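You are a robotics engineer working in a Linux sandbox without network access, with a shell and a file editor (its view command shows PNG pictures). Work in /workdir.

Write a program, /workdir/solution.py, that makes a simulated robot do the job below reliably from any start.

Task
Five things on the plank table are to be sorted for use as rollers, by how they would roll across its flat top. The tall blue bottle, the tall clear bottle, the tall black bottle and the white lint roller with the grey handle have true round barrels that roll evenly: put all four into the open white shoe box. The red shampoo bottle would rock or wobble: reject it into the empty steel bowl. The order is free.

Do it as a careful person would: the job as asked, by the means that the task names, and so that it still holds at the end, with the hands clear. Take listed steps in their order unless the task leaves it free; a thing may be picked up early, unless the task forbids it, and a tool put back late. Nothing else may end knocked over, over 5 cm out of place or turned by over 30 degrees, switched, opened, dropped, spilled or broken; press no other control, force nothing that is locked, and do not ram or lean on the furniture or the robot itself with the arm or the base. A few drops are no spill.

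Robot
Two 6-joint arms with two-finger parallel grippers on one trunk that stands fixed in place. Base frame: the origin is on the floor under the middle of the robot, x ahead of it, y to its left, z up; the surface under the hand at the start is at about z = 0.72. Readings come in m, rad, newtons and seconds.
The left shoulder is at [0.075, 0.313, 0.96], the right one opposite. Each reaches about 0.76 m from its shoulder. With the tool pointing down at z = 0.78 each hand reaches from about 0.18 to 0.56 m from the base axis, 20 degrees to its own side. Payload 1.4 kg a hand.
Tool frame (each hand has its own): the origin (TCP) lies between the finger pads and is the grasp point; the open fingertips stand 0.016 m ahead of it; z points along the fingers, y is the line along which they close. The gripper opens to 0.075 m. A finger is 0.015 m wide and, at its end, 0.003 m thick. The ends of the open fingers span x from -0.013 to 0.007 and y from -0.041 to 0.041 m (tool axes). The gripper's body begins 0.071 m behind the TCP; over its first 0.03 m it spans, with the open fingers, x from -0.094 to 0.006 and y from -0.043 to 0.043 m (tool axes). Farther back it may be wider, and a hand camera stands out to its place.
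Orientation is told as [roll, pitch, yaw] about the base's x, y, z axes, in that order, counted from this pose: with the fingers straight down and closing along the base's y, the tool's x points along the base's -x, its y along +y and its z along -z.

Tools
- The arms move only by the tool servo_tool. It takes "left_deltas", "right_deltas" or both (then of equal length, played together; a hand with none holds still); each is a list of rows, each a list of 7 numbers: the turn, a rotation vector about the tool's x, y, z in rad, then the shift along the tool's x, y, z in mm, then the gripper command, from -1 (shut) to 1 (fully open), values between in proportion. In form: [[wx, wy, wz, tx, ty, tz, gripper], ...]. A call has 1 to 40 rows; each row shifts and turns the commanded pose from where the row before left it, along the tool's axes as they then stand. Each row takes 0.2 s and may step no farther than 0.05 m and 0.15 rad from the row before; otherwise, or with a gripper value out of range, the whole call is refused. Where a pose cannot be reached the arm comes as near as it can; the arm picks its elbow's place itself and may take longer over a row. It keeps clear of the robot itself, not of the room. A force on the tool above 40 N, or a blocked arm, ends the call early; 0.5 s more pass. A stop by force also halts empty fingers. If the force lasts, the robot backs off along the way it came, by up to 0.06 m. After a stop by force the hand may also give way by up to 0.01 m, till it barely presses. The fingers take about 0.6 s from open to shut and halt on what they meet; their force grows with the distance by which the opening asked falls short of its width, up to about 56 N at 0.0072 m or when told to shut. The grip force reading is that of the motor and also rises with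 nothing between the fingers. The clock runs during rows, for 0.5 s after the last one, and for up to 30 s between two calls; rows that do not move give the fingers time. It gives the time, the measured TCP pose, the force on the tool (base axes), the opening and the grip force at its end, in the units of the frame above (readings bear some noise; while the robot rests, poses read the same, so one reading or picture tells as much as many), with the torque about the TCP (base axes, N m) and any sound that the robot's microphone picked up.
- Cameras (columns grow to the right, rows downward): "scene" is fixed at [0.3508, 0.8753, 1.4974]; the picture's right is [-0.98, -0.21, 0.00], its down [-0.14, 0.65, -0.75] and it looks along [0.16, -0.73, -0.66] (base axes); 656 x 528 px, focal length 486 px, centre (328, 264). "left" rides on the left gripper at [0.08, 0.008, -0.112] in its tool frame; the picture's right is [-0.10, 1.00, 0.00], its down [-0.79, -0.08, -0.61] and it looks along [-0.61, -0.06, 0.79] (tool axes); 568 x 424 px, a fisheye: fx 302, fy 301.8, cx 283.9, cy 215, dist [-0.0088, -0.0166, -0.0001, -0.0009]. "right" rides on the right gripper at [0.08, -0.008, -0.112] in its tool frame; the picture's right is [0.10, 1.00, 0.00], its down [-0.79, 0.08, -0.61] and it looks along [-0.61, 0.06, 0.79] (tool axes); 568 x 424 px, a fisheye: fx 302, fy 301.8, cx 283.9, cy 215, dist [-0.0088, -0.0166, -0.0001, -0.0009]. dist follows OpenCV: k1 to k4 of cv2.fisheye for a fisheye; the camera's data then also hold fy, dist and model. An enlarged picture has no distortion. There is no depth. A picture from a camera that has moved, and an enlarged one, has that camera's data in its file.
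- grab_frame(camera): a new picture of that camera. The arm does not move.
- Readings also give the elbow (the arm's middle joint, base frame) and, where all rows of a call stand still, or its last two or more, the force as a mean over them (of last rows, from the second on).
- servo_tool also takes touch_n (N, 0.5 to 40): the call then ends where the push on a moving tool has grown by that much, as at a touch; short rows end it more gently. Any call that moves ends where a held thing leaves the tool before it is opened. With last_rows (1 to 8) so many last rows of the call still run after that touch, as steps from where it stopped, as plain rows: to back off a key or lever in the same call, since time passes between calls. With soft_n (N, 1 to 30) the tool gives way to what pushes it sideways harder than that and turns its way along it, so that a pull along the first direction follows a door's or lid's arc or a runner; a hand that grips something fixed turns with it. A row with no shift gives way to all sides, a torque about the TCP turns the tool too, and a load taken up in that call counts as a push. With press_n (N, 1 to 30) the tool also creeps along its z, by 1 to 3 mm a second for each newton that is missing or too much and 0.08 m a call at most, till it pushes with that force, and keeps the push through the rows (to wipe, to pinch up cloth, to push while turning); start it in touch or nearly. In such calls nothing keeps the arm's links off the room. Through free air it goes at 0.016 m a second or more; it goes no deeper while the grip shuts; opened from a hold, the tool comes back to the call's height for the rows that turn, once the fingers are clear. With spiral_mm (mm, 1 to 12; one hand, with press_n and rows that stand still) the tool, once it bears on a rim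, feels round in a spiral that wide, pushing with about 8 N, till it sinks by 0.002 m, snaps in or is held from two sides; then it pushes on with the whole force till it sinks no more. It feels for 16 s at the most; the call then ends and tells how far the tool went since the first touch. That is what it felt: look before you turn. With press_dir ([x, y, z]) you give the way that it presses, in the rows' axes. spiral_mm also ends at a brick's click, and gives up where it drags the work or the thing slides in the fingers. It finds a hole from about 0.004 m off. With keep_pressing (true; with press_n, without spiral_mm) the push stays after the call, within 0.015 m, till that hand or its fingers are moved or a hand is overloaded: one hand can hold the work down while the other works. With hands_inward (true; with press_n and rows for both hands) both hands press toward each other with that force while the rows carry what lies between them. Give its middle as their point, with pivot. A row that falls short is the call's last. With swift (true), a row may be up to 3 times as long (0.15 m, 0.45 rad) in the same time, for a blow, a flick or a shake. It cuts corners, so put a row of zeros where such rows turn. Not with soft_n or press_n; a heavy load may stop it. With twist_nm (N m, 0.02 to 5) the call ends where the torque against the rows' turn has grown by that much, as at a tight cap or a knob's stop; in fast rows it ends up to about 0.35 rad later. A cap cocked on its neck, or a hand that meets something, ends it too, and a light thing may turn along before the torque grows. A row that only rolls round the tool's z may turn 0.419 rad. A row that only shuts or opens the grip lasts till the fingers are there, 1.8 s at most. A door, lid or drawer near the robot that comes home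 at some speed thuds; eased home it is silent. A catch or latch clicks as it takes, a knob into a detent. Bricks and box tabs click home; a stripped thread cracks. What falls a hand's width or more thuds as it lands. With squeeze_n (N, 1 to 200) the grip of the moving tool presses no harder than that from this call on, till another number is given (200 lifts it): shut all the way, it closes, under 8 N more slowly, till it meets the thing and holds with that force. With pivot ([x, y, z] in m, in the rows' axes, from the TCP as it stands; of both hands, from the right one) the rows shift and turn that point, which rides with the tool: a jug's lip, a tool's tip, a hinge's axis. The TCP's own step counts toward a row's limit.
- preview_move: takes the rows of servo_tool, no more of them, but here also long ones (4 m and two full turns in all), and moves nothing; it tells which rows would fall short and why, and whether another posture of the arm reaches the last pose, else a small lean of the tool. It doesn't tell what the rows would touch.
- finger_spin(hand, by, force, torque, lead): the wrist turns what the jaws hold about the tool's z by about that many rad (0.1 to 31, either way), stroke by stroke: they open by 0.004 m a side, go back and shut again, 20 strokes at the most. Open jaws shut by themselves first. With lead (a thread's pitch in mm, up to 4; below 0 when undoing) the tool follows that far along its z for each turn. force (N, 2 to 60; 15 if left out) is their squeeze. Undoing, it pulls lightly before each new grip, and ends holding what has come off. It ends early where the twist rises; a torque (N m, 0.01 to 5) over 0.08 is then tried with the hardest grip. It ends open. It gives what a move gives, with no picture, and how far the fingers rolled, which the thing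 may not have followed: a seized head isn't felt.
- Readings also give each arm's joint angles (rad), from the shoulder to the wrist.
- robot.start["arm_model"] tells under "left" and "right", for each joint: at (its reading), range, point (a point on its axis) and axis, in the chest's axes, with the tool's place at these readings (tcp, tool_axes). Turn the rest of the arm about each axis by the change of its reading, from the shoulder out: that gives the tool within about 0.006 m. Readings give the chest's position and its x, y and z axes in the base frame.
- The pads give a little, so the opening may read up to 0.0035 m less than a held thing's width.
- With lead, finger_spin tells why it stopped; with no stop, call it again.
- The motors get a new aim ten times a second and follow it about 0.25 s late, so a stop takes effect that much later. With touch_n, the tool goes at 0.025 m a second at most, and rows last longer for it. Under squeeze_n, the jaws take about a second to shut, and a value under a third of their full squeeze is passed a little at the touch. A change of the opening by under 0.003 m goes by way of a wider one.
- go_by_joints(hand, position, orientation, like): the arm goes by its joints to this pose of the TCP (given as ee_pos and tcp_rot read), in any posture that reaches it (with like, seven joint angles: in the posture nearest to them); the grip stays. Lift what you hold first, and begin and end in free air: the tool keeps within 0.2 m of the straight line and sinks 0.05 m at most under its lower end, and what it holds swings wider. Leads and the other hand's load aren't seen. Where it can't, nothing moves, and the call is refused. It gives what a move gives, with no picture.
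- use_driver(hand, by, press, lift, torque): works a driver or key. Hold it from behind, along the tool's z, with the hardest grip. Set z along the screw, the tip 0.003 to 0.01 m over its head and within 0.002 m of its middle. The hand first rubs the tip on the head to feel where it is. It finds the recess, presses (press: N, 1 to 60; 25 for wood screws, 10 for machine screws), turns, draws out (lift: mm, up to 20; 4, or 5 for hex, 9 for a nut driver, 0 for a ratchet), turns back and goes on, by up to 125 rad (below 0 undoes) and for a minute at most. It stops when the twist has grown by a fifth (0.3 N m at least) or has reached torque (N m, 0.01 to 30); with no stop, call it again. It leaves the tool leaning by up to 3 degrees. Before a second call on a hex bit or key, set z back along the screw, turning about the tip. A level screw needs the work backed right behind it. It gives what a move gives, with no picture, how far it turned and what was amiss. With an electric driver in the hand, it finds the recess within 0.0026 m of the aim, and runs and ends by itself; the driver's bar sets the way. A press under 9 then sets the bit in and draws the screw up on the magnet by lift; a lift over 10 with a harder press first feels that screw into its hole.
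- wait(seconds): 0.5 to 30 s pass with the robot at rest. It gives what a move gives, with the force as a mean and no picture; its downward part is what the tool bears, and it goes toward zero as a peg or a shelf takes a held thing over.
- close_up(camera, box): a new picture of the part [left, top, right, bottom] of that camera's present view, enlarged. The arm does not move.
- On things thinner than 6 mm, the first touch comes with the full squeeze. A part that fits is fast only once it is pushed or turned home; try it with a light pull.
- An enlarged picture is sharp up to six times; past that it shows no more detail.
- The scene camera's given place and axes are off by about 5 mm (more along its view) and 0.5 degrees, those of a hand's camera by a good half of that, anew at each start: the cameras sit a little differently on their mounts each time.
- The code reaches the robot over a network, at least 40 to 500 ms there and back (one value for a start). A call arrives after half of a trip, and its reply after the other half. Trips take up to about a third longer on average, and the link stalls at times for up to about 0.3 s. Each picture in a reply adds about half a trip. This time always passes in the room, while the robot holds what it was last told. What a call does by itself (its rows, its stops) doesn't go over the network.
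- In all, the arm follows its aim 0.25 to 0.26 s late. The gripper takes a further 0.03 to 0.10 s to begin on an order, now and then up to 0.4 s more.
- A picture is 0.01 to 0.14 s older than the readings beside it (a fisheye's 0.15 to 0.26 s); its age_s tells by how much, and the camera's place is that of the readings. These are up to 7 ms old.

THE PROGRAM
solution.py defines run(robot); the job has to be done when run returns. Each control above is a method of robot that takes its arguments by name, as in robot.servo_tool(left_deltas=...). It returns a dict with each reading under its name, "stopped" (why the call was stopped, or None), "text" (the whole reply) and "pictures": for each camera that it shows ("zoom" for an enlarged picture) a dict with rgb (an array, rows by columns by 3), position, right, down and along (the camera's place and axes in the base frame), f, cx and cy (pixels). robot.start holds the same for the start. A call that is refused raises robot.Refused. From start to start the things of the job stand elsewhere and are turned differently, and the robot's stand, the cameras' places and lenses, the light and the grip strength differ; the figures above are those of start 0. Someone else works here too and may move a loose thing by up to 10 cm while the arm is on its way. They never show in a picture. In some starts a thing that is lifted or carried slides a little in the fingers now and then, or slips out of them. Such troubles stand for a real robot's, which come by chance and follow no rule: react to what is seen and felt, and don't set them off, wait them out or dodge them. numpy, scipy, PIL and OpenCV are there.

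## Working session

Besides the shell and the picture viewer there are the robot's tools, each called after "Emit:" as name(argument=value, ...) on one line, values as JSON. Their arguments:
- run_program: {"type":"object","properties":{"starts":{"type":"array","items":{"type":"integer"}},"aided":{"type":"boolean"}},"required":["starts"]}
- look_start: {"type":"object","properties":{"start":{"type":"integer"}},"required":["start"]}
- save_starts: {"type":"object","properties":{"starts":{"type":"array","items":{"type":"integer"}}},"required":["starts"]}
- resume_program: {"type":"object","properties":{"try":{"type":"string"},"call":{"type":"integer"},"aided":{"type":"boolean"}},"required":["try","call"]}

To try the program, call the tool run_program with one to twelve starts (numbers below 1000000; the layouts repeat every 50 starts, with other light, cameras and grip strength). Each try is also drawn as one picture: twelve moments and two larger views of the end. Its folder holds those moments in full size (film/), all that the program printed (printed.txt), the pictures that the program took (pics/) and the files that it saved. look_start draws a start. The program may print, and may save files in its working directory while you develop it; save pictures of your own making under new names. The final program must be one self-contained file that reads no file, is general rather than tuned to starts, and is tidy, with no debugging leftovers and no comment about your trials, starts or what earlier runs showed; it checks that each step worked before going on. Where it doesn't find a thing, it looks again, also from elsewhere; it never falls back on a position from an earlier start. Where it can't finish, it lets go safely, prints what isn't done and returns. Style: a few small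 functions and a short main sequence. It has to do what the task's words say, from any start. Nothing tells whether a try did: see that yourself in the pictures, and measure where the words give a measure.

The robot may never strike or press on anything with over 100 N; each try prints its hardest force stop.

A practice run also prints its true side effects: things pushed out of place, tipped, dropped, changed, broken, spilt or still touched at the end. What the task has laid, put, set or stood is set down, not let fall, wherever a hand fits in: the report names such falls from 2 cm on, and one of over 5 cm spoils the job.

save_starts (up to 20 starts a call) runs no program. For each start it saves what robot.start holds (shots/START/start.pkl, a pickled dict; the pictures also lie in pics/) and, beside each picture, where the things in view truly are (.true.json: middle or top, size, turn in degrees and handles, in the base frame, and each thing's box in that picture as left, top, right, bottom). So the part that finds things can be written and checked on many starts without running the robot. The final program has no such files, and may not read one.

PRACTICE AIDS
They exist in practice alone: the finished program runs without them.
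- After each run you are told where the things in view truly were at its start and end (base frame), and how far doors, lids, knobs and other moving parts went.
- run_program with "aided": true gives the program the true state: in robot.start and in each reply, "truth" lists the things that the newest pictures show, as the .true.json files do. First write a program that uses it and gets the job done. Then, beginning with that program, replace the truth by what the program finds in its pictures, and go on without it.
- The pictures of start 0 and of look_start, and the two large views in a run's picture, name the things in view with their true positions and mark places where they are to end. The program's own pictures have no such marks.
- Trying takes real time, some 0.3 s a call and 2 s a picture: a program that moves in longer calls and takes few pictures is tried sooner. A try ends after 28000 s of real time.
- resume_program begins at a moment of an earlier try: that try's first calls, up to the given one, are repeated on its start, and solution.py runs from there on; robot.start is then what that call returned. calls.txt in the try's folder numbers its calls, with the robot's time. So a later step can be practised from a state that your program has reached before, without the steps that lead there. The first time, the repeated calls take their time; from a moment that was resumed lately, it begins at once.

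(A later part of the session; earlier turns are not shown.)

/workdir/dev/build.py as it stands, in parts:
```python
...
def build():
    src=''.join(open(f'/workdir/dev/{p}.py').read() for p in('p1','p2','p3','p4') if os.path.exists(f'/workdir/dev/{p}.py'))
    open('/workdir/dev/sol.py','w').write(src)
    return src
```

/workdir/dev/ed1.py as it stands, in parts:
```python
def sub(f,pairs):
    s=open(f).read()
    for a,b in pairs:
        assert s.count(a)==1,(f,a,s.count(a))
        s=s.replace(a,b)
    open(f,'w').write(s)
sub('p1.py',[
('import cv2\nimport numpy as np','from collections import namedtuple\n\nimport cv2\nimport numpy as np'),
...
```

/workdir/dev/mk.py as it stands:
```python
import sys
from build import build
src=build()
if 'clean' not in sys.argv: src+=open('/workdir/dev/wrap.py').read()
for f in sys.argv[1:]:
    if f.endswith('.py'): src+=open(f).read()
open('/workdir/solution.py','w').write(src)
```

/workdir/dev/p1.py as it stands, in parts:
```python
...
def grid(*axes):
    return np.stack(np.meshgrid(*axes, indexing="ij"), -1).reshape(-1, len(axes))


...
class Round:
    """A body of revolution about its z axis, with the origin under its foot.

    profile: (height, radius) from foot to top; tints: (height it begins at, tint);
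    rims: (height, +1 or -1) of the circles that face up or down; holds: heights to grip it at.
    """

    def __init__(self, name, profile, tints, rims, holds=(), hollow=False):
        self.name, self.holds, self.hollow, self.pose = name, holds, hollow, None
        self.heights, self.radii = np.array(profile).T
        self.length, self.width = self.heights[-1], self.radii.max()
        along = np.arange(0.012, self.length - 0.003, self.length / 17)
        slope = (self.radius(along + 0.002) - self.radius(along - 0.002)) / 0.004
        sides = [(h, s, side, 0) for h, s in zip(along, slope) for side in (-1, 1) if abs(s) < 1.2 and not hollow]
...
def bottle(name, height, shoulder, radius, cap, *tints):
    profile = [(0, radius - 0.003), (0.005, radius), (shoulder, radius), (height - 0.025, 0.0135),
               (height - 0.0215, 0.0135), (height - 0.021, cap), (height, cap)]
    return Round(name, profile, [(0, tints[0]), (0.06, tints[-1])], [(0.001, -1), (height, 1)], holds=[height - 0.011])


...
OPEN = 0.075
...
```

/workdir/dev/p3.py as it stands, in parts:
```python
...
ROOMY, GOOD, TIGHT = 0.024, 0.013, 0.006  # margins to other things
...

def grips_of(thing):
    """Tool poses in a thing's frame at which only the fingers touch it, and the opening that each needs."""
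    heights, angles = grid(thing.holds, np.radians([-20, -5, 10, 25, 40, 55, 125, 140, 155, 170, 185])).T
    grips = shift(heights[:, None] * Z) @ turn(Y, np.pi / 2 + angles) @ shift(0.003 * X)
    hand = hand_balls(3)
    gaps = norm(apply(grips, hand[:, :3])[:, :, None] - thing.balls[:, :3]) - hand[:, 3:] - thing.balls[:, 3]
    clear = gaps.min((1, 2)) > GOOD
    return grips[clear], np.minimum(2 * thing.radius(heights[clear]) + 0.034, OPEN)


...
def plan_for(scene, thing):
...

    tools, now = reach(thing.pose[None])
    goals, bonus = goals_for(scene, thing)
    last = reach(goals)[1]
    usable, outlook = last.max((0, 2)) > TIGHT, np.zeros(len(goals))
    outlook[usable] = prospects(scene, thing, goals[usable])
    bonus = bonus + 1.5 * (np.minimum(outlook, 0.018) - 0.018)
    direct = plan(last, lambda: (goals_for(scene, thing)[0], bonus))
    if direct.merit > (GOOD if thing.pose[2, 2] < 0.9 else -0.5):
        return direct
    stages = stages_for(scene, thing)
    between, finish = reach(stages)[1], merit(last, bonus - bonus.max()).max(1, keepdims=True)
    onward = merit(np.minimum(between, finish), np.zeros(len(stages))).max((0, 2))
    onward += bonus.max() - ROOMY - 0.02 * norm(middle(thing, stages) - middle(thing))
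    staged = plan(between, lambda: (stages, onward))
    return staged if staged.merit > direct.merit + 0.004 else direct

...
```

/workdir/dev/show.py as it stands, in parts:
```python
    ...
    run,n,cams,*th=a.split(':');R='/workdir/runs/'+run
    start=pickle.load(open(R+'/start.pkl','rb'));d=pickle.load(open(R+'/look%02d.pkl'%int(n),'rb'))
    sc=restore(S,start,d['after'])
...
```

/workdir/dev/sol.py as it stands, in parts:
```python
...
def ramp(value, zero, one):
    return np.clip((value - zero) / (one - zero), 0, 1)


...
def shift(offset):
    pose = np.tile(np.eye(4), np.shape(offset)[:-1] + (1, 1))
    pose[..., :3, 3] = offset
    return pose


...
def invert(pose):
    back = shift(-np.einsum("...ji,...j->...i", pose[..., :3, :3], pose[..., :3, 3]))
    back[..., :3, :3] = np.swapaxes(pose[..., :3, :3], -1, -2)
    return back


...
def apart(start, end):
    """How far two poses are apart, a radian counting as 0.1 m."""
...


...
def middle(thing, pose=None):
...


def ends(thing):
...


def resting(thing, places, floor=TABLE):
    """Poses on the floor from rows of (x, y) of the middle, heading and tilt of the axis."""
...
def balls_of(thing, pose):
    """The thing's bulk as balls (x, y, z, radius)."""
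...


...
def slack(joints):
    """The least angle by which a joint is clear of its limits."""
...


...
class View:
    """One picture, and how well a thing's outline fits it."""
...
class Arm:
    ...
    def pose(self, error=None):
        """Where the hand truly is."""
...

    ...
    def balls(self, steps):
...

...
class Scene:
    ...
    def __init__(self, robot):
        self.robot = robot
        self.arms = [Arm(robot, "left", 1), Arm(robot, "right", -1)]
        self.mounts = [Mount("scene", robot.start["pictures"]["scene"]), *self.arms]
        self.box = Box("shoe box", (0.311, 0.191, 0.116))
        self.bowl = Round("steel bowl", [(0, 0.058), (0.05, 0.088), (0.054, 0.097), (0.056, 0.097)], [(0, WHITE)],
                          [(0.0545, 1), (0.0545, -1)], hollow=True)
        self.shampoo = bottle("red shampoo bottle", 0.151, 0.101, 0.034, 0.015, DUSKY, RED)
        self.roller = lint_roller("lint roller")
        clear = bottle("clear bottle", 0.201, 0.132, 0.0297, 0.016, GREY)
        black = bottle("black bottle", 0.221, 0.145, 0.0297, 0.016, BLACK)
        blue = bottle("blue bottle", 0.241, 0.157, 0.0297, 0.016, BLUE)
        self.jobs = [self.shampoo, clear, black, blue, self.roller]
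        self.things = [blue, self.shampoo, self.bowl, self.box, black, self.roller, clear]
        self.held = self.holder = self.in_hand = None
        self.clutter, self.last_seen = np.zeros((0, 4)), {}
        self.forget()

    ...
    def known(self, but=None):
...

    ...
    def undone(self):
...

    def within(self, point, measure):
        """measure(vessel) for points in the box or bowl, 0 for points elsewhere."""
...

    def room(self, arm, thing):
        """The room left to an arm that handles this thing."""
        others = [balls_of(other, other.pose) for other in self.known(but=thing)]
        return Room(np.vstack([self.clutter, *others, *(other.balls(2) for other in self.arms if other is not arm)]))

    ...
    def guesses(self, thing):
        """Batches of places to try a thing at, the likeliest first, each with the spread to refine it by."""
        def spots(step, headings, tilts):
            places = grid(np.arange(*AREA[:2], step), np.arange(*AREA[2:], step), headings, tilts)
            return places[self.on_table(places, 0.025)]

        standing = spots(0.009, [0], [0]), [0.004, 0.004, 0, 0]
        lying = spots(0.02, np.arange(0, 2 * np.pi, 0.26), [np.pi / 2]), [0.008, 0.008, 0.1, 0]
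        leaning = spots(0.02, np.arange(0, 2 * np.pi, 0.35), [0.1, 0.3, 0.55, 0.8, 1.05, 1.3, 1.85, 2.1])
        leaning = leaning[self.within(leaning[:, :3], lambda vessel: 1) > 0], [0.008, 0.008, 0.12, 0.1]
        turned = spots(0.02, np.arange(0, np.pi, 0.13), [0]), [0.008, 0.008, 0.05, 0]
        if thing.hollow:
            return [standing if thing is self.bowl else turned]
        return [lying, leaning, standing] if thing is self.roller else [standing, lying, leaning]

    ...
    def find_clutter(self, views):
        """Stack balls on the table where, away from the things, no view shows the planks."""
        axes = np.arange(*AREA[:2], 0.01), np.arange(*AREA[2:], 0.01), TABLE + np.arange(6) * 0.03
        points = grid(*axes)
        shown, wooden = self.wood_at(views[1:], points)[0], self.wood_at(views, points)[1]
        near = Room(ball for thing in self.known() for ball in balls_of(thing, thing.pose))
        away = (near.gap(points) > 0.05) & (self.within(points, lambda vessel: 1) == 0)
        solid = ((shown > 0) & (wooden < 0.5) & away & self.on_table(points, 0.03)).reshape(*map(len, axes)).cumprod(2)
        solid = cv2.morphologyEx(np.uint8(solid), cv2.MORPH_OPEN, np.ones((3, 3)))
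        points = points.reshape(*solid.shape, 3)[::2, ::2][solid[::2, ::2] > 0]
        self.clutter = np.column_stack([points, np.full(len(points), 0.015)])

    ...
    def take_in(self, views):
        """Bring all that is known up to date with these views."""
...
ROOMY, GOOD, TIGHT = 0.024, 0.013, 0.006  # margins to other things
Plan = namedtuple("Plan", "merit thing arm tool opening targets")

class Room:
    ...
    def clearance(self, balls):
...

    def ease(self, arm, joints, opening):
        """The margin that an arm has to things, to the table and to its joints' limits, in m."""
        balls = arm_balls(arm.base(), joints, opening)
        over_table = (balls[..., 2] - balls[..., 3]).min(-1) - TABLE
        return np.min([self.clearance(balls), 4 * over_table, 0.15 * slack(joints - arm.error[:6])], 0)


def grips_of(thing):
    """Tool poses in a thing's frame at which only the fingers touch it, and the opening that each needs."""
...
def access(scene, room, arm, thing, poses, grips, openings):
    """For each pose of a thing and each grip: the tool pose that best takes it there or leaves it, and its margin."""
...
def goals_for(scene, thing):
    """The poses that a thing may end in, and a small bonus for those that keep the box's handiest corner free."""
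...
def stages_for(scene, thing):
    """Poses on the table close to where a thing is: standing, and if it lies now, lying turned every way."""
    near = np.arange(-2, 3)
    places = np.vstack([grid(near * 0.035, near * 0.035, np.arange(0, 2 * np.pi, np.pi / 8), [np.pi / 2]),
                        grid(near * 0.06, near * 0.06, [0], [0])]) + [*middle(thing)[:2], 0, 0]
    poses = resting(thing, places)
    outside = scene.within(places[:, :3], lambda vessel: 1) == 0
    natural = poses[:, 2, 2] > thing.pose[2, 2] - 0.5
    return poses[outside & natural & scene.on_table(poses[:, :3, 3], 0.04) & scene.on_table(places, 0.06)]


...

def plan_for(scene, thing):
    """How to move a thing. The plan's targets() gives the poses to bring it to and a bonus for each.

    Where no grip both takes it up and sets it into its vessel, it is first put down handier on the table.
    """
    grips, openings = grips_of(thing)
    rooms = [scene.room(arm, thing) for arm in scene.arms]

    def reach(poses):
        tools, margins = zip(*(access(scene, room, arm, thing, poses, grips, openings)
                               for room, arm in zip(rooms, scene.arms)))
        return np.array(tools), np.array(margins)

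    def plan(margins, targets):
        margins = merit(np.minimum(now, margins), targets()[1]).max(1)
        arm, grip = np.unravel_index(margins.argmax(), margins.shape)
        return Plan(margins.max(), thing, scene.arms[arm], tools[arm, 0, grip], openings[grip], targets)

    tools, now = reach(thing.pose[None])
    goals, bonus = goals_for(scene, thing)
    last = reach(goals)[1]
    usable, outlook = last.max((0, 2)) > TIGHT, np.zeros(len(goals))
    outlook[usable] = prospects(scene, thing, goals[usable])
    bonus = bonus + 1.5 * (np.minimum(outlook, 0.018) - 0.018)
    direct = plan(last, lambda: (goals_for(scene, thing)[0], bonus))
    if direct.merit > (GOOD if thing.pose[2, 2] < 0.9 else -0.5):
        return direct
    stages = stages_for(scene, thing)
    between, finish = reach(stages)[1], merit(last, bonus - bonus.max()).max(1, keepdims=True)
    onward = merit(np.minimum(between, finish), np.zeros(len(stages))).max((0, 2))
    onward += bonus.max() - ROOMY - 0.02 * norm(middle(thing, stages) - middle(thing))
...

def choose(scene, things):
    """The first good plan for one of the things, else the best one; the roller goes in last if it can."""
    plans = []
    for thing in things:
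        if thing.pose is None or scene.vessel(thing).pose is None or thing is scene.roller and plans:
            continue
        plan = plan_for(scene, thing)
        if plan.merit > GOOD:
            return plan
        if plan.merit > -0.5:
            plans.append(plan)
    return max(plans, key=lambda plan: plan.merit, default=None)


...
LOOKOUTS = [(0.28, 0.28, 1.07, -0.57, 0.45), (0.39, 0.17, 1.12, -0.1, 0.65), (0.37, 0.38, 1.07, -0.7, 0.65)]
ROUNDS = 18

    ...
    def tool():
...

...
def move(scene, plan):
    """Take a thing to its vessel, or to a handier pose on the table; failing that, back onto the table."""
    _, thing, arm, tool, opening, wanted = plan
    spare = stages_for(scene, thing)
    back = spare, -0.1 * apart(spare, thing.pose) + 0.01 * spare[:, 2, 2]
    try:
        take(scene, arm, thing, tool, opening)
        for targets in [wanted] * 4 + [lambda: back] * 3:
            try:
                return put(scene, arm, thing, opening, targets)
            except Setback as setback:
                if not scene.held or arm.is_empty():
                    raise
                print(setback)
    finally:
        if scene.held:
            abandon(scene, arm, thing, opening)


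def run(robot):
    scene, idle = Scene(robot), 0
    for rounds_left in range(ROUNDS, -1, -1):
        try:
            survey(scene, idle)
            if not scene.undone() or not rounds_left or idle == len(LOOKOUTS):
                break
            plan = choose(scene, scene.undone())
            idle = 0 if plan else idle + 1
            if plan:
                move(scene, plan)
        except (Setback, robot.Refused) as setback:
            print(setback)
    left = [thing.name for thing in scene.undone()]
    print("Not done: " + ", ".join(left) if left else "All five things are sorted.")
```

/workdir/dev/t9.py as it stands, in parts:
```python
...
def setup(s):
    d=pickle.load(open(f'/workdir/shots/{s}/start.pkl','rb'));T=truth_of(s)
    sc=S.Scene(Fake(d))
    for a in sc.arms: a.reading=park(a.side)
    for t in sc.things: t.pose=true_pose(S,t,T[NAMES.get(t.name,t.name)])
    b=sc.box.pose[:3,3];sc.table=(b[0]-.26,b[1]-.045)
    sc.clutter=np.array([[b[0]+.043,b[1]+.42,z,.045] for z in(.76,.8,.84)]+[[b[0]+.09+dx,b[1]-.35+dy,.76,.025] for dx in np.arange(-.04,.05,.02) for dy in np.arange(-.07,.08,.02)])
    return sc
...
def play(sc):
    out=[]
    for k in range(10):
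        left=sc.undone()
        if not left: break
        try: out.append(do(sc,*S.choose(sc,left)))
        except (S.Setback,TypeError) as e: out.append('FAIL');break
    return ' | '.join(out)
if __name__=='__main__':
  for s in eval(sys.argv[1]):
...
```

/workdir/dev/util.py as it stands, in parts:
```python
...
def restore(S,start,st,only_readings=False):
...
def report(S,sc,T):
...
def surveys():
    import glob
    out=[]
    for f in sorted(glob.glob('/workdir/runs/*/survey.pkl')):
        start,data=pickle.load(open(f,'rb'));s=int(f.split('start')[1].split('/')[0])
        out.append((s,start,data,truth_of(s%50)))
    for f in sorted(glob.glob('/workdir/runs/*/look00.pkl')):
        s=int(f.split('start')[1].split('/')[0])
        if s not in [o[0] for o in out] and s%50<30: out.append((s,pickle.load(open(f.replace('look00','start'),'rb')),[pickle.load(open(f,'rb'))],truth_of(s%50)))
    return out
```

View /workdir/dev/m1.png

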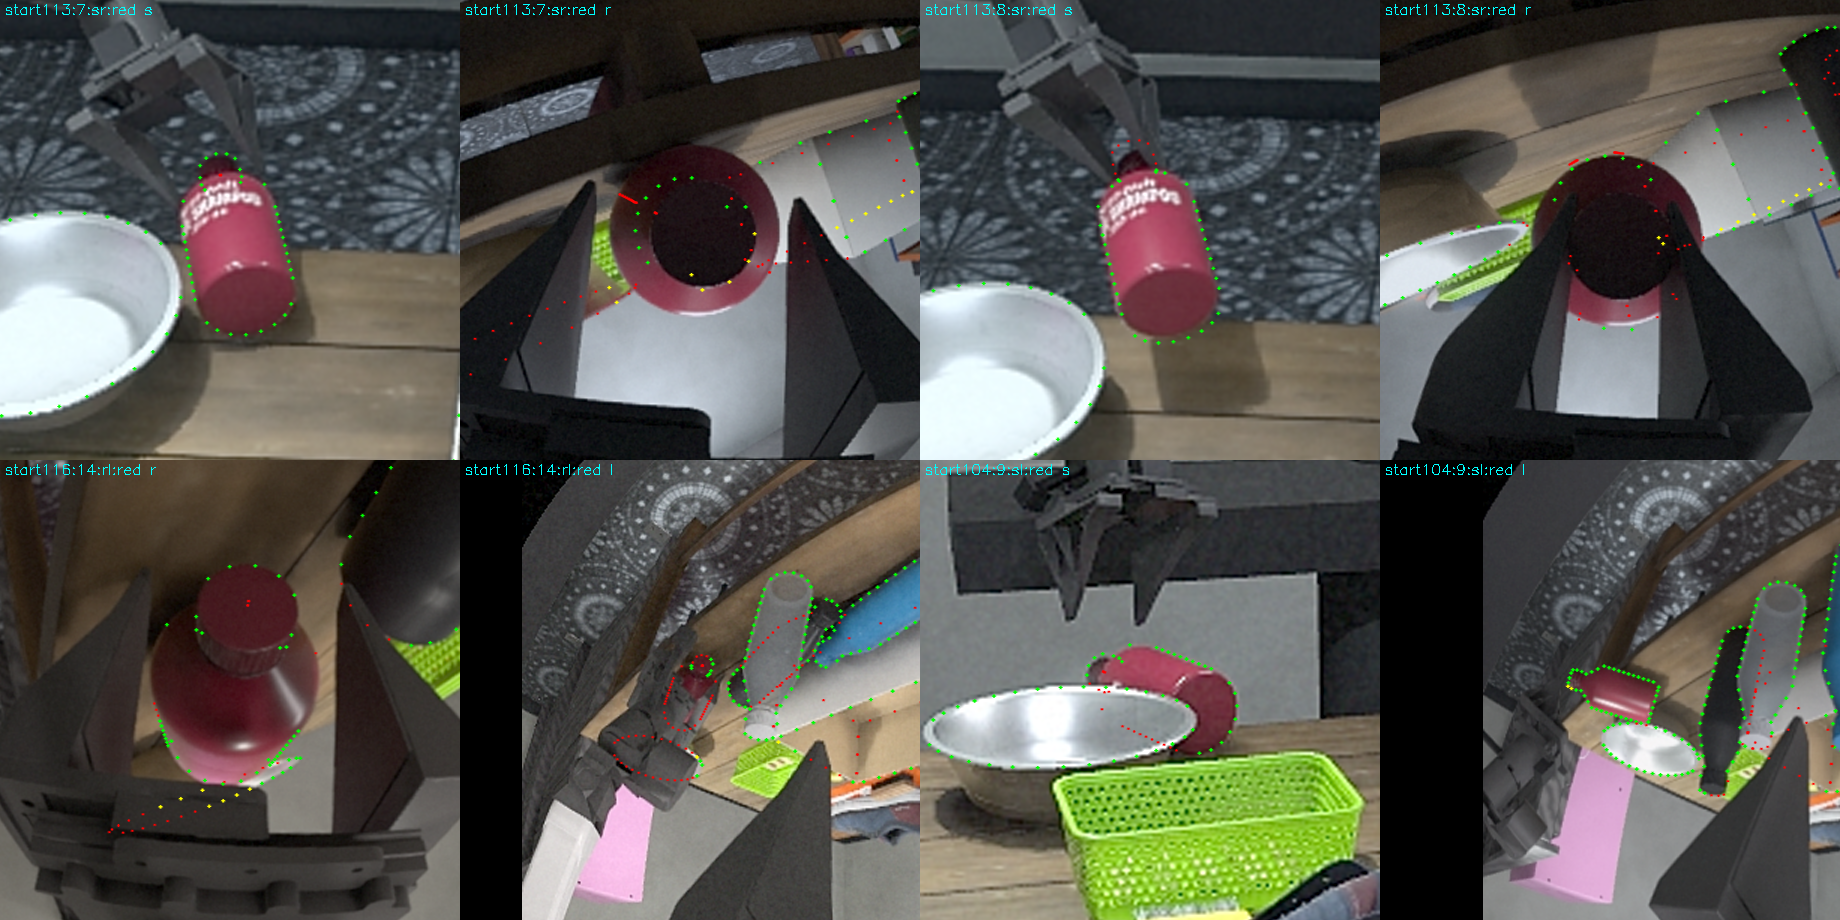

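```bash
cd /workdir/dev; mkdir -p old5; cp p1.py p2.py p3.py p4.py old5/; cat > ed3.py <<'EOF'
exec(open('ed1.py').read().split("sub('p1.py'")[0])
sub('p2.py',[
('''        self.clutter, self.last_seen = np.zeros((0, 4)), {}
''','''        self.clutter, self.last_seen, self.failed_grips = np.zeros((0, 4)), {}, []
'''),
('''        standing = spots(0.009, [0], [0]), [0.004, 0.004, 0, 0]
''','''        def propped(places):
            """Those places at which the thing is in a vessel or leans toward one close by."""
            poses = resting(thing, places)
            top = middle(thing, poses) + 0.6 * thing.length * poses[:, :3, 2] * np.sign(poses[:, 2, 2:3])
            return places[self.is_in_vessel(places[:, :3]) | self.is_in_vessel(top)]

        standing = spots(0.009, [0], [0]), [0.004, 0.004, 0, 0]
'''),
('''        leaning = leaning[self.within(leaning[:, :3], lambda vessel: 1) > 0], [0.008, 0.008, 0.12, 0.1]
''','''        leaning = propped(leaning), [0.008, 0.008, 0.12, 0.1]
'''),
('''    def room(self, arm, thing):
''','''    def is_in_vessel(self, point):
        return self.within(point, lambda vessel: 1) > 0

    def room(self, arm, thing):
'''),
('''(self.within(points, lambda vessel: 1) == 0)''','''~self.is_in_vessel(points)'''),
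])
sub('p3.py',[
('''Plan = namedtuple''','''BEAM_FRONT, BEAM_TOP = 0.135, 0.915  # the x and z that keep clear of the beam that carries the arms
Plan = namedtuple'''),
('''        """The margin that an arm has to things, to the table and to its joints' limits, in m."""
''','''        """The margin that an arm has to things, to the table, to the robot and to its joints' limits, in m."""
'''),
('''        return np.min([self.clearance(balls), 4 * over_table, 0.15 * slack(joints - arm.error[:6])], 0)
''','''        off_beam = np.maximum(balls[..., 0] - balls[..., 3] - BEAM_FRONT, balls[..., 2] - BEAM_TOP).min(-1)
        return np.min([self.clearance(balls), 4 * over_table, off_beam, 0.15 * slack(joints - arm.error[:6])], 0)
'''),
('''    outside = scene.within(places[:, :3], lambda vessel: 1) == 0
''','''    outside = ~scene.is_in_vessel(places[:, :3])
'''),
('''def plan_for(scene, thing):
''','''def plan_for(scene, thing, leeway):
'''),
('''    Where no grip both takes it up and sets it into its vessel, it is first put down handier on the table.
    """
    grips, openings = grips_of(thing)
''','''    Where no grip both takes it up and sets it into its vessel, it is first put down handier on the table.
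    With leeway the fingers open less wide, and may come that much closer to its neighbours as they take it.
    """
    grips, openings = grips_of(thing)
    openings = openings - 1.5 * leeway
'''),
('''    tools, now = reach(thing.pose[None])
''','''    tools, now = reach(thing.pose[None])
    now += leeway
    for failed in scene.failed_grips:
        now -= 0.005 * ramp(apart(failed, tools.reshape(-1, 4, 4)), 0.08, 0).reshape(now.shape)
'''),
('def choose(scene, things):','def choose(scene, things, leeway):'),
('plan = plan_for(scene, thing)','plan = plan_for(scene, thing, leeway)'),
])
sub('p4.py',[
('ROUNDS = 18','ROUNDS = 24'),
('''                print(setback)
    finally:
''','''                print(setback)
    except Setback:
        scene.failed_grips.append(tool)
        raise
    finally:
'''),
('choose(scene, scene.undone())','choose(scene, scene.undone(), leeway=0.005 * idle)'),
])
sub('t9.py',[('S.choose(sc,left)','S.choose(sc,left,0)')])
EOF
python3 ed3.py; cat > t40.py <<'EOF'
from util import *
from build import build;build()
import sol as S
def desc(p):
    if p is None or p.merit<-.5: return 'none'
    g=S.invert(p.thing.pose)@p.tool
    return '%s %s merit %.0f gamma %.0f open %.0f z %s %s'%(p.thing.name[:5],p.arm.name,p.merit*1000,np.degrees(np.arctan2(-g[2,2],-g[2,0])),p.opening*1000,p.tool[:3,2].round(2),'staged' if len(p.targets()[0]) not in (9,44) else '')
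def load(run,n,redo=False):
    R='/workdir/runs/'+run;start=pickle.load(open(R+'/start.pkl','rb'));d=pickle.load(open(R+'/look%02d.pkl'%n,'rb'))
    sc=restore(S,start,d['before' if redo else 'after'])
    if redo:
        t0=time.time();sc.take_in([S.View(d['pics'][m.name],m) for m in sc.mounts]);print('%.0fs'%(time.time()-t0),report(S,sc,d['truth']),[round(t.pose[2,2],2) for t in sc.known()])
    return sc
if __name__=='__main__':
  for run,n,redo in eval(sys.argv[1]):
    sc=load(run,n,redo)
    for t in sc.undone():
        if t.pose is not None and t.pose[2,2]<.99 and t is not sc.roller:
            for lee in (0,.005,.01): print(run,n,lee,desc(S.plan_for(sc,t,lee)),flush=True)
EOF
export OMP_NUM_THREADS=1; python3 t40.py "[('018_start104',6,0),('018_start108',21,1),('018_start108',22,1),('018_start108',41,1)]" > o1.txt 2>&1 & python3 t40.py "[('018_start116',6,0),('018_start116',16,0),('018_start116',32,0)]" > o2.txt 2>&1; wait; cat o1.txt o2.txt
```

```text
018_start104 6 0 red s right merit 21 gamma 155 open 64 z [ 0.3   0.36 -0.88] 
018_start104 6 0.005 red s right merit 22 gamma 155 open 56 z [ 0.3   0.36 -0.88] 
018_start104 6 0.01 red s right merit 22 gamma 155 open 49 z [ 0.3   0.36 -0.88] 
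4s blu 0,-1 0.9/87|red 0,0 1.9/72|ste 0,0 1.8/97|sho 1,0 1.2/84|bla 8,29 1.6/66|lin 0,1 0.5/79|cle 0,0 1.6/80 [np.float64(1.0), np.float64(1.0), np.float64(1.0), np.float64(1.0), np.float64(0.0), np.float64(0.0), np.float64(1.0)]
018_start108 21 0 none
018_start108 21 0.005 none
018_start108 21 0.01 none
5s blu 0,0 2.2/90|red 0,0 2.4/72|ste 0,0 2.4/95|sho 1,0 1.5/89|bla 0,0 3.0/74|lin 0,0 2.0/79|cle 0,0 2.1/78 [np.float64(1.0), np.float64(1.0), np.float64(1.0), np.float64(1.0), np.float64(0.52), np.float64(0.0), np.float64(1.0)]
018_start108 22 0 none
018_start108 22 0.005 none
018_start108 22 0.01 none
5s blu 1,0 1.5/88|red 0,0 2.3/72|ste 0,0 2.4/94|sho 2,0 1.5/88|bla 1,0 3.0/73|lin 1,0 1.5/51|cle 1,0 2.1/74 [np.float64(1.0), np.float64(1.0), np.float64(1.0), np.float64(1.0), np.float64(0.52), np.float64(1.0), np.float64(1.0)]
018_start108 41 0 none
018_start108 41 0.005 none
018_start108 41 0.01 none
018_start116 6 0 none
018_start116 6 0.005 red s right merit 10 gamma 25 open 56 z [ 0.68 -0.2  -0.71] 
018_start116 6 0.01 red s right merit 19 gamma 25 open 49 z [ 0.68 -0.2  -0.71] 
018_start116 6 0 none
018_start116 6 0.005 none
018_start116 6 0.01 none
018_start116 16 0 none
018_start116 16 0.005 none
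018_start116 16 0.01 red s right merit 14 gamma 25 open 49 z [ 0.82 -0.1  -0.57] 
018_start116 16 0 none
018_start116 16 0.005 none
018_start116 16 0.01 none
018_start116 16 0 none
018_start116 16 0.005 none
018_start116 16 0.01 none
018_start116 32 0 none
018_start116 32 0.005 none
018_start116 32 0.01 red s right merit 12 gamma 10 open 49 z [ 0.77  0.16 -0.61] 
018_start116 32 0 none
018_start116 32 0.005 none
018_start116 32 0.01 black left merit -33 gamma 125 open 51 z [ 0.58 -0.68 -0.45] staged
018_start116 32 0 none
018_start116 32 0.005 none
018_start116 32 0.01 none
```

```bash
cd /workdir/dev; cat > t41.py <<'EOF'
from t40 import *
def why(sc,t,lee=0.):
    grips,op=S.grips_of(t);op=op-1.5*lee
    g=np.degrees(np.arctan2(-grips[:,2,2],-grips[:,2,0])).round();print(t.name,S.ends(t).round(3).tolist(),'box',sc.box.pose[:3,3].round(3));print('gamma',g)
    for a in sc.arms:
        room=sc.room(a,t)
        lifts=S.shift(np.linspace(0,.06,3)[:,None]*S.Z)
        print(a.name,'free',(1000*room.clearance(S.balls_of(t,lifts@t.pose))).round())
        tools,now=S.access(sc,room,a,t,t.pose[None],grips,op);print(' now ',(now[0]*1000).round())
        goals,b=S.goals_for(sc,t);print(' last',(S.access(sc,room,a,t,goals,grips,op)[1].max(0)*1000).round())
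        st=S.stages_for(sc,t);print(' stag',(S.access(sc,room,a,t,st,grips,op)[1].max(0)*1000).round())
if __name__=='__main__':
  for run,n,redo,names,lee in eval(sys.argv[1]):
    sc=load(run,n,redo)
    for t in sc.undone():
        if t.name[:3] in names: why(sc,t,lee)
EOF
export OMP_NUM_THREADS=1; python3 t41.py "[('018_start108',22,1,'bla',0),('018_start116',32,0,'blablu',.01)]"
```

```text
5s blu 0,0 2.2/90|red 0,0 2.4/72|ste 0,0 2.4/95|sho 1,0 1.5/89|bla 0,0 3.0/73|lin 0,0 2.0/79|cle 0,0 2.1/77 [np.float64(1.0), np.float64(1.0), np.float64(1.0), np.float64(1.0), np.float64(0.53), np.float64(0.0), np.float64(1.0)]
black bottle [[0.437, 0.024, 0.739], [0.625, 0.023, 0.855]] box [0.714 0.155 0.72 ]
gamma [ -20.   -5.   10.   25.   40.   55.  125.  140.  155.  170. -175.]
left free [-4. 19. 38.]
 now  [   -0.    -6.   -59. -1000. -1000. -1000. -1000. -1000. -1000. -1000. -1000.]
 last [  -18.    16.    23.    18.   -18.   -58. -1000. -1000. -1000. -1000. -1000.]
 stag [  -19.    24.    24.    24.    24.    24.    22.    22.    19.   -40. -1000.]
right free [-4. 19. 38.]
 now  [   -0.    -4. -1000. -1000. -1000. -1000. -1000. -1000. -1000. -1000. -1000.]
 last [    1.     1.     1.   -57. -1000. -1000. -1000. -1000. -1000. -1000. -1000.]
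 stag [  -19.    24.    24.    24.    24.    24.     8.    13.    19.   -17. -1000.]
black bottle [[0.501, -0.15, 0.75], [0.437, 0.061, 0.75]] box [0.614 0.055 0.72 ]
gamma [ -20.   -5.   10.   25.   40.   55.  125.  140.  155.  170. -175.]
left free [-3. -2. -1.]
 now  [-1000. -1000.   -70. -1000. -1000. -1000.    -4.    -6.    -7.    -8.    -7.]
 last [  -15.    19.    24.    24.    20.   -55.   -57.   -57.   -57. -1000. -1000.]
 stag [ 5. 23. 24. 17. 17. 17. 13. 15. 14. 14. 14.]
right free [-3. -2. -1.]
 now  [   -8.    -8.    -6.    -6.   -58. -1000. -1000. -1000.   -74.   -25.    -9.]
 last [   -1.    20.    24.    23.    17.   -57. -1000.   -59.   -59. -1000. -1000.]
 stag [13. 13. 24. 24. 24. 24. 14. 15. 14.  0.  3.]
blue bottle [[0.454, 0.234, 0.75], [0.502, -0.002, 0.75]] box [0.614 0.055 0.72 ]
gamma [ -20.   -5.   10.   25.   40.   55.  125.  140.  155.  170. -175.]
left free [-1. -0.  0.]
 now  [  -20.   -23.   -30. -1000. -1000. -1000. -1000. -1000. -1000. -1000.   -69.]
 last [  -14.    20.    24.    24.     3.   -55. -1000.   -57.   -57. -1000. -1000.]
 stag [ 6.  6. 23. 24. 24. 24. 22. 22. 22.  6.  6.]
right free [-1. -0.  0.]
 now  [-72. -30. -23. -31. -39. -52. -27. -21. -21. -25. -25.]
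 last [   -1.    20.    24.    20.    -2.   -57. -1000.   -59.   -59. -1000. -1000.]
 stag [-8. 24. 24. 24. 24. 17.  7.  7. 10.  7. -4.]
```

```bash
cd /workdir/dev; cat > ed4.py <<'EOF'
exec(open('ed1.py').read().split("sub('p1.py'")[0])
sub('p1.py',[
('''    return Round(name, profile, [(0, tints[0]), (0.06, tints[-1])], [(0.001, -1), (height, 1)], holds=[height - 0.011])
''','''    holds = [height - 0.011] + [shoulder - 0.03, 0.045] * (radius < 0.032)
    return Round(name, profile, [(0, tints[0]), (0.06, tints[-1])], [(0.001, -1), (height, 1)], holds)
'''),
('''holds: heights to grip it at.''','''holds: heights to grip it at, the first of them the only one used while it stands.'''),
('''face up or down; holds''','''face up or down;
    holds'''),
])
sub('p3.py',[
('''def grips_of(thing):
''','''def stands(thing):
    return thing.pose[2, 2] > 0.9


def grips_of(thing, leeway=0):
'''),
('''    heights, angles = grid(thing.holds, np''','''    holds = thing.holds[:1] if stands(thing) else thing.holds
    heights, angles = grid(holds, np'''),
('+ 0.034, OPEN)','+ 0.034 - 1.5 * leeway, OPEN)'),
('''grips_of(thing)
    openings = openings - 1.5 * leeway
''','''grips_of(thing, leeway)
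'''),
('(GOOD if thing.pose[2, 2] < 0.9 else -0.5)','(-0.5 if stands(thing) else GOOD)'),
])
sub('t41.py',[('S.grips_of(t);op=op-1.5*lee','S.grips_of(t,lee)')])
sub('t40.py',[("gamma %.0f open","h %.3f gamma %.0f open"),("p.merit*1000,","p.merit*1000,g[2,3],"),("print(run,n,lee,desc(S.plan_for(sc,t,lee)),flush=True)","t0=time.time();print(run,n,t.name[:3],lee,desc(S.plan_for(sc,t,lee)),'%.0fs'%(time.time()-t0),flush=True)")])
EOF
python3 ed4.py; export OMP_NUM_THREADS=1; python3 t40.py "[('018_start108',22,1),('018_start108',41,1),('018_start116',6,0)]" > o1.txt 2>&1 & sleep 2; python3 t40.py "[('018_start116',16,0),('018_start116',32,0)]" > o2.txt 2>&1; wait; cat o1.txt o2.txt | cut -c1-150
```

```text
5s blu 0,0 2.2/90|red 0,0 2.4/72|ste 0,0 2.4/95|sho 1,0 1.5/89|bla 0,0 3.0/73|lin 0,0 2.0/79|cle 0,0 2.1/77 [np.float64(1.0), np.float64(1.0), np.floa
018_start108 22 bla 0 black left merit 7 h 0.112 gamma 10 open 75 z [ 0.32 -0.42 -0.85] staged 3s
018_start108 22 bla 0.005 black left merit 13 h 0.112 gamma 10 open 75 z [ 0.32 -0.42 -0.85] staged 3s
018_start108 22 bla 0.01 black right merit 16 h 0.112 gamma 10 open 75 z [ 0.32  0.44 -0.84] staged 3s
4s blu 1,0 1.5/88|red 0,0 2.3/72|ste 0,0 2.4/94|sho 2,0 1.5/88|bla 1,0 3.0/73|lin 1,0 1.5/50|cle 1,0 2.1/74 [np.float64(1.0), np.float64(1.0), np.floa
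018_start108 41 bla 0 black left merit -2 h 0.112 gamma 10 open 75 z [ 0.31 -0.42 -0.85] staged 1s
018_start108 41 bla 0.005 black left merit 3 h 0.112 gamma 10 open 75 z [ 0.31 -0.42 -0.85] staged 1s
018_start108 41 bla 0.01 black right merit 6 h 0.112 gamma 10 open 75 z [ 0.32  0.43 -0.84] staged 1s
018_start116 6 red 0 none 1s
018_start116 6 red 0.005 red s right merit 10 h 0.137 gamma 25 open 56 z [ 0.68 -0.2  -0.71]  1s
018_start116 6 red 0.01 red s right merit 19 h 0.137 gamma 25 open 49 z [ 0.68 -0.2  -0.71]  0s
018_start116 6 bla 0 none 11s
018_start116 6 bla 0.005 none 11s
018_start116 6 bla 0.01 none 11s
018_start116 16 red 0 none 1s
018_start116 16 red 0.005 none 1s
018_start116 16 red 0.01 red s right merit 14 h 0.137 gamma 25 open 49 z [ 0.82 -0.1  -0.57]  1s
018_start116 16 bla 0 none 15s
018_start116 16 bla 0.005 none 14s
018_start116 16 bla 0.01 none 14s
018_start116 16 blu 0 none 13s
018_start116 16 blu 0.005 none 13s
018_start116 16 blu 0.01 none 13s
018_start116 32 red 0 none 1s
018_start116 32 red 0.005 none 1s
018_start116 32 red 0.01 red s right merit 12 h 0.137 gamma 10 open 49 z [ 0.77  0.16 -0.61]  1s
018_start116 32 bla 0 none 3s
018_start116 32 bla 0.005 none 3s
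018_start116 32 bla 0.01 black left merit -33 h 0.212 gamma 125 open 51 z [ 0.58 -0.68 -0.45] staged 3s
018_start116 32 blu 0 none 3s
018_start116 32 blu 0.005 none 3s
018_start116 32 blu 0.01 none 3s
```

```bash
cd /workdir/dev; python3 mk.py; head -5 ../runs/018_start108/calls.txt | cut -c1-150; grep -n "scene" ../runs/018_start108/calls.txt | sed -n 23p | cut -c1-150;  grep -n "scene" ../runs/018_start104/calls.txt | sed -n 7p | cut -c1-150; grep -n "scene" ../runs/018_start116/calls.txt | sed -n 12p | cut -c1-150; export OMP_NUM_THREADS=1; python3 t9.py "range(0,15)" > o1.txt 2>&1 & sleep 2; python3 t9.py "range(15,30)" > o2.txt 2>&1; wait; cat o1.txt o2.txt | cut -c1-190
```

```text
1 5.3 s servo_tool
2 8.6 s servo_tool
3 8.9 s grab_frame
4 9.3 s grab_frame
5 9.7 s grab_frame
 0 22s red r g55 23/23 | cle l g25 22/23 | bla l g40 20/23 | blu l g10 17/18 | lin l g170 17/22 T0 | lin l g25 19/19
 1 15s red r g40 22/23 | cle l g10 20/23 | bla r g10 22/23 | blu l g10 16/23 | lin l g155 14/22 T0 | lin l g25 15/15
 2 13s red r g40 23/23 | cle l g10 19/23 | bla l g10 13/18 | blu r g-5 13/16 | lin l g170 15/22 T0 | lin l g25 17/17
 3 20s red r g55 23/23 | cle l g25 20/23 | bla l g10 21/23 | blu l g25 14/16 | lin l g-5 15/22 T0 | lin l g10 18/18
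 4 26s red r g55 23/23 | cle r g25 21/23 | bla l g25 19/23 | blu l g25 17/23 | lin l g185 14/23 T0 | lin l g40 16/16
 5 19s red r g55 23/23 | cle l g25 19/23 | bla l g25 18/23 | blu l g10 17/23 | lin l g170 15/23 T0 | lin l g40 16/16
 6 24s red r g40 23/23 | cle l g25 21/23 | bla l g25 20/23 | blu l g25 17/23 | lin l g185 14/22 T0 | lin l g40 16/16
 7 25s red r g55 23/23 | cle l g25 21/23 | bla l g25 19/22 | blu l g25 17/23 | lin l g185 14/23 T0 | lin l g40 16/16
 8 12s red r g55 23/23 | cle l g10 17/21 | blu l g10 18/23 | bla l g25 13/16 | lin l g185 15/22 T0 | lin l g25 17/17
 9 19s red r g55 23/23 | cle l g25 19/23 | bla l g25 18/23 | blu l g10 17/23 | lin l g155 14/22 T0 | lin l g40 16/16
10 20s red r g55 23/23 | cle l g25 20/23 | bla l g25 18/23 | blu l g10 17/23 | lin l g10 14/22 T0 | lin l g25 16/16
11 19s red r g55 23/23 | cle l g25 14/23 | bla r g10 20/23 | blu l g25 17/23 | lin l g-20  4/22 T0 | lin l g10 15/15
12 22s red r g55 23/23 | cle l g25 21/23 | bla l g25 20/23 | blu l g25 17/23 | lin l g-20 13/22 T0 | lin l g10 16/16
13 22s red r g55 23/23 | bla r g10 20/23 | cle l g25 17/23 | blu l g25 14/16 | lin l g10 16/22 T0 | lin l g25 18/18
14 13s red r g55 23/23 | cle r g10 19/23 | bla l g10 16/22 | blu l g25 18/23 | lin l g10 15/15
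15 21s red r g25 23/23 | cle r g10 19/23 | bla l g25 17/23 | blu r g10 18/23 | lin l g10 13/22 T0 | lin l g25 16/16
16 26s red r g40 23/23 | cle r g25 21/23 | bla l g25 20/23 | blu l g25 17/23 | lin l g40 16/16
17 24s red r g40 23/23 | cle l g25 21/23 | bla l g25 20/23 | blu l g25 17/23 | lin l g10 16/16
18 18s red r g55 23/23 | cle l g25 18/23 | bla r g10 20/22 | blu l g25 14/17 | lin l g25 12/16
19 17s red r g55 23/23 | cle l g25 19/23 | bla r g10 20/23 | blu l g10 17/23 | lin l g40 16/16
20 12s red r g40 23/23 | cle l g10 18/23 | blu l g10 17/23 | bla r g10 12/15 | lin l g155 14/22 T0 | lin l g25 16/16
21 19s red r g55 23/23 | cle l g25 20/23 | bla l g25 18/23 | blu l g10 17/23 | lin l g155 14/22 T0 | lin l g40 16/16
22 26s red r g55 23/23 | cle l g25 21/23 | bla l g25 20/23 | blu l g25 17/23 | lin l g185 14/23 T0 | lin l g40 16/16
23 12s red r g55 23/23 | cle l g10 18/23 | bla r g10 14/15 | blu l g10 20/23 | lin l g155 16/22 T0 | lin l g25 17/17
24 19s red r g55 23/23 | cle l g25 20/23 | bla r g10 21/23 | blu l g25 14/16 | lin l g-20  8/22 T0 | lin l g10 18/18
25 20s red r g55 23/23 | bla r g10 19/23 | blu l g10 17/23 | cle l g10 11/16 | lin l g170 14/22 T0 | lin l g25 16/16
26 18s red r g55 23/24 | cle l g25 21/23 | bla l g25 19/23 | blu l g25 15/16 | lin l g10 17/17
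27 14s red r g40 23/23 | cle l g25 20/23 | blu l g10 19/23 | bla l g10 12/16 | lin l g10 19/19
28  9s red r g55 23/23 | cle l g25 13/16 | bla r g10 18/19 | blu l g10 20/23 | lin l g155 16/22 T0 | lin l g25 17/17
29 15s red r g55 23/23 | cle l g25 20/23 | bla l g25 19/23 | blu l g25 16/16 | lin l g155 21/22 T0 | lin l g25 22/23
```

```bash
cd /workdir/dev; for p in "108 249" "104 66" "116 162"; do set -- $p; echo == $1; awk -v t=$2 '$2>t-0.3 && $2<t+2.5' ../runs/018_start$1/calls.txt; done; grep -c HACK ../solution.py; grep -c "DEV LOGGING" ../solution.py
```

```text
== 108
126 249.0 s servo_tool
127 249.2 s grab_frame
128 249.6 s grab_frame
129 249.9 s grab_frame
== 104
32 66.4 s servo_tool
33 66.5 s grab_frame
34 66.9 s grab_frame
35 67.2 s grab_frame
== 116
57 162.4 s servo_tool
58 162.7 s grab_frame
59 163.2 s grab_frame
60 163.7 s grab_frame
0
1
```

Emit:
resume_program(try="018_start108", call=127, aided=true)

```text
start 108: the program ran to its end; ended at 586 s after 185 calls; force stops 0; side effects: none; picture: runs/019_start108/film.png
truly, at the start (base frame, m): lint roller middle [0.56, 0.395, 0.746], turned 25.0 degrees; shoe box middle [0.712, 0.155, 0.778], turned 90.0 degrees; empty black bottle middle [0.532, 0.025, 0.829], turned -124.0 degrees; empty clear bottle middle [0.543, 0.124, 0.819], turned -38.0 degrees; empty blue bottle middle [0.565, 0.233, 0.839], turned -8.0 degrees; red shampoo bottle middle [0.557, -0.076, 0.794], turned -35.0 degrees; bright steel rinse bowl middle [0.601, -0.298, 0.748], turned -97.0 degrees; lid middle [0.557, -0.076, 0.863], turned -35.0 degrees; lid middle [0.532, 0.025, 0.933], turned -124.0 degrees; lid middle [0.565, 0.233, 0.953], turned -8.0 degrees; clothes peg jaw middle [0.808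, -0.254, 0.729], turned to -0.0 degrees (shut 0.0, open 15.0); green basket middle [0.802, -0.194, 0.751], turned 93.0 degrees; clothes peg jaw middle [0.805, -0.227, 0.729], turned to -0.0 degrees (shut 0.0, open 15.0); clothes peg middle [0.804, -0.247, 0.729], turned 176.0 degrees; clothes peg middle [0.801, -0.22, 0.729], turned -177.0 degrees
truly, at the end (base frame, m): lint roller middle [0.671, 0.156, 0.832], turned -153.0 degrees; shoe box middle [0.712, 0.155, 0.778], turned 90.0 degrees; empty black bottle middle [0.672, 0.24, 0.833], turned -8.0 degrees; empty clear bottle middle [0.708, 0.09, 0.823], turned -25.0 degrees; empty blue bottle middle [0.737, 0.175, 0.843], turned -9.0 degrees; red shampoo bottle middle [0.607, -0.3, 0.798], turned -54.0 degrees; bright steel rinse bowl middle [0.601, -0.298, 0.748], turned -97.0 degrees; lid middle [0.607, -0.3, 0.867], turned -54.0 degrees; lid middle [0.672, 0.24, 0.937], turned -8.0 degrees
truly, parts that move: clothes peg jaw turns from 0 (shut) to 15 (open) degrees: -0 at the start, -0 to -0 on the way, -0 at the end; clothes peg jaw turns from 0 (shut) to 15 (open) degrees: -0 at the start, -0 to -0 on the way, -0 at the end; clothes peg jaw turns from 0 (shut) to 15 (open) degrees: -0 at the start, -0 to -0 on the way, -0 at the end; clothes peg jaw turns from 0 (shut) to 15 (open) degrees: -0 at the start, -0 to -0 on the way, -0 at the end; clothes peg jaw turns from 0 (shut) to 15 (open) degrees: -0 at the start, -0 to -0 on the way, -0 at the end; clothes peg jaw turns from 0 (shut) to 15 (open) degrees: -0 at the start, -0 to -0 on the way, -0 at the end; soap pump slides from 0 (shut) to 13 (open) mm: -0 at the start, -0 to -0 on the way, -0 at the end; glass case lid turns from 0 (shut) to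 105 (open) degrees: -0 at the start, -0 to -0 on the way, -0 at the end
All five things are sorted.
```

Emit:
resume_program(try="018_start104", call=33, aided=true)

```text
start 104: the program ran to its end; ended at 481 s after 227 calls; force stops 0; side effects: none; picture: runs/020_start104/film.png
truly, at the start (base frame, m): lint roller middle [0.479, 0.295, 0.746], turned 13.0 degrees; shoe box middle [0.612, 0.055, 0.778], turned 90.0 degrees; empty black bottle middle [0.443, -0.058, 0.829], turned -116.0 degrees; empty clear bottle middle [0.418, 0.036, 0.819], turned 124.0 degrees; empty blue bottle middle [0.414, 0.157, 0.839], turned -61.0 degrees; red shampoo bottle middle [0.442, -0.186, 0.794], turned -16.0 degrees; bright steel rinse bowl middle [0.5, -0.372, 0.748], turned -173.0 degrees; lid middle [0.414, 0.157, 0.953], turned -61.0 degrees; lid middle [0.418, 0.036, 0.913], turned 124.0 degrees; lid middle [0.443, -0.058, 0.933], turned -116.0 degrees; lid middle [0.442, -0.186, 0.863], turned -16.0 degrees
truly, at the end (base frame, m): lint roller middle [0.568, 0.073, 0.832], turned 151.0 degrees; shoe box middle [0.612, 0.055, 0.778], turned 90.0 degrees; empty black bottle middle [0.634, 0.053, 0.833], turned -116.0 degrees; empty clear bottle middle [0.609, -0.027, 0.823], turned 162.0 degrees; empty blue bottle middle [0.638, 0.138, 0.843], turned -48.0 degrees; red shampoo bottle middle [0.503, -0.368, 0.798], turned -142.0 degrees; bright steel rinse bowl middle [0.5, -0.372, 0.748], turned -173.0 degrees; lid middle [0.503, -0.368, 0.867], turned -142.0 degrees; lid middle [0.638, 0.138, 0.957], turned -48.0 degrees; lid middle [0.609, -0.027, 0.917], turned 162.0 degrees; lid middle [0.634, 0.053, 0.937], turned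 -116.0 degrees
truly, parts that move: clothes peg jaw turns from 0 (shut) to 15 (open) degrees: -0 at the start, -0 to -0 on the way, -0 at the end; clothes peg jaw turns from 0 (shut) to 15 (open) degrees: -0 at the start, -0 to -0 on the way, -0 at the end; power strip switch turns from -9 (shut) to 9 (open) degrees: 9 at the start, 9 to 9 on the way, 9 at the end; clothes peg jaw turns from 0 (shut) to 15 (open) degrees: -0 at the start, -0 to -0 on the way, -0 at the end; clothes peg jaw turns from 0 (shut) to 15 (open) degrees: -0 at the start, -0 to -0 on the way, -0 at the end; clothes peg jaw turns from 0 (shut) to 15 (open) degrees: -0 at the start, -0 to -0 on the way, -0 at the end; clothes peg jaw turns from 0 (shut) to 15 (open) degrees: -0 at the start, -0 to -0 on the way, -0 at the end; glass case lid turns from 0 (shut) to 105 (open) degrees: -0 at the start, -0 to -0 on the way, -0 at the end
All five things are sorted.
```

Emit:
resume_program(try="018_start116", call=58, aided=true)

```text
start 116: the program ran to its end; ended at 903 s after 310 calls; force stops 0; side effects: empty bottle broken; empty bottle broken; picture: runs/021_start116/film.png
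truly, at the start (base frame, m): lint roller middle [0.462, 0.344, 0.746], turned -61.0 degrees; shoe box middle [0.612, 0.055, 0.778], turned 90.0 degrees; empty black bottle middle [0.455, -0.159, 0.829], turned 4.0 degrees; empty clear bottle middle [0.413, 0.024, 0.819], turned 113.0 degrees; empty blue bottle middle [0.426, 0.178, 0.839], turned 128.0 degrees; red shampoo bottle middle [0.445, -0.247, 0.794], turned 164.0 degrees; bright steel rinse bowl middle [0.502, -0.438, 0.748], turned 73.0 degrees; lid middle [0.426, 0.178, 0.953], turned 128.0 degrees; lid middle [0.455, -0.159, 0.933], turned 4.0 degrees; lid middle [0.413, 0.024, 0.913], turned 113.0 degrees; lid middle [0.445, -0.247, 0.863], turned 164.0 degrees; soap pump middle [0.665, 0.475, 0.854], slid to -0.0 (shut 0.0, open 0.013)
truly, at the end (base frame, m): lint roller middle [0.604, 0.141, 0.832], turned 179.0 degrees; shoe box middle [0.616, 0.055, 0.778], turned 91.0 degrees; empty black bottle middle [0.611, 0.039, 0.833], turned -25.0 degrees; empty clear bottle middle [0.647, -0.033, 0.823], turned 91.0 degrees; empty blue bottle middle [0.663, 0.097, 0.843], turned 116.0 degrees; red shampoo bottle middle [0.506, -0.45, 0.798], turned -16.0 degrees; bright steel rinse bowl middle [0.502, -0.451, 0.748], turned 73.0 degrees; lid middle [0.506, -0.45, 0.867], turned -16.0 degrees; lid middle [0.611, 0.039, 0.937], turned -25.0 degrees; lid middle [0.663, 0.097, 0.957], turned 116.0 degrees
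truly, parts that move: soap pump slides from 0 (shut) to 13 (open) mm: -0 at the start, -0 to -0 on the way, -0 at the end; clothes peg jaw turns from 0 (shut) to 15 (open) degrees: -0 at the start, -0 to -0 on the way, -0 at the end; clothes peg jaw turns from 0 (shut) to 15 (open) degrees: -0 at the start, -0 to -0 on the way, -0 at the end; clothes peg jaw turns from 0 (shut) to 15 (open) degrees: -0 at the start, -0 to -0 on the way, -0 at the end; clothes peg jaw turns from 0 (shut) to 15 (open) degrees: -0 at the start, -0 to -0 on the way, -0 at the end; clothes peg jaw turns from 0 (shut) to 15 (open) degrees: -0 at the start, -0 to -0 on the way, -0 at the end; glass case lid turns from 0 (shut) to 105 (open) degrees: -0 at the start, -0 to -0 on the way, -0 at the end; stain remover spray trigger turns from 0 (shut) to 20 (open) degrees: -0 at the start, -0 to -0 on the way, -0 at the end
the right hand has lost its load
the left hand has lost its load
All five things are sorted.
```

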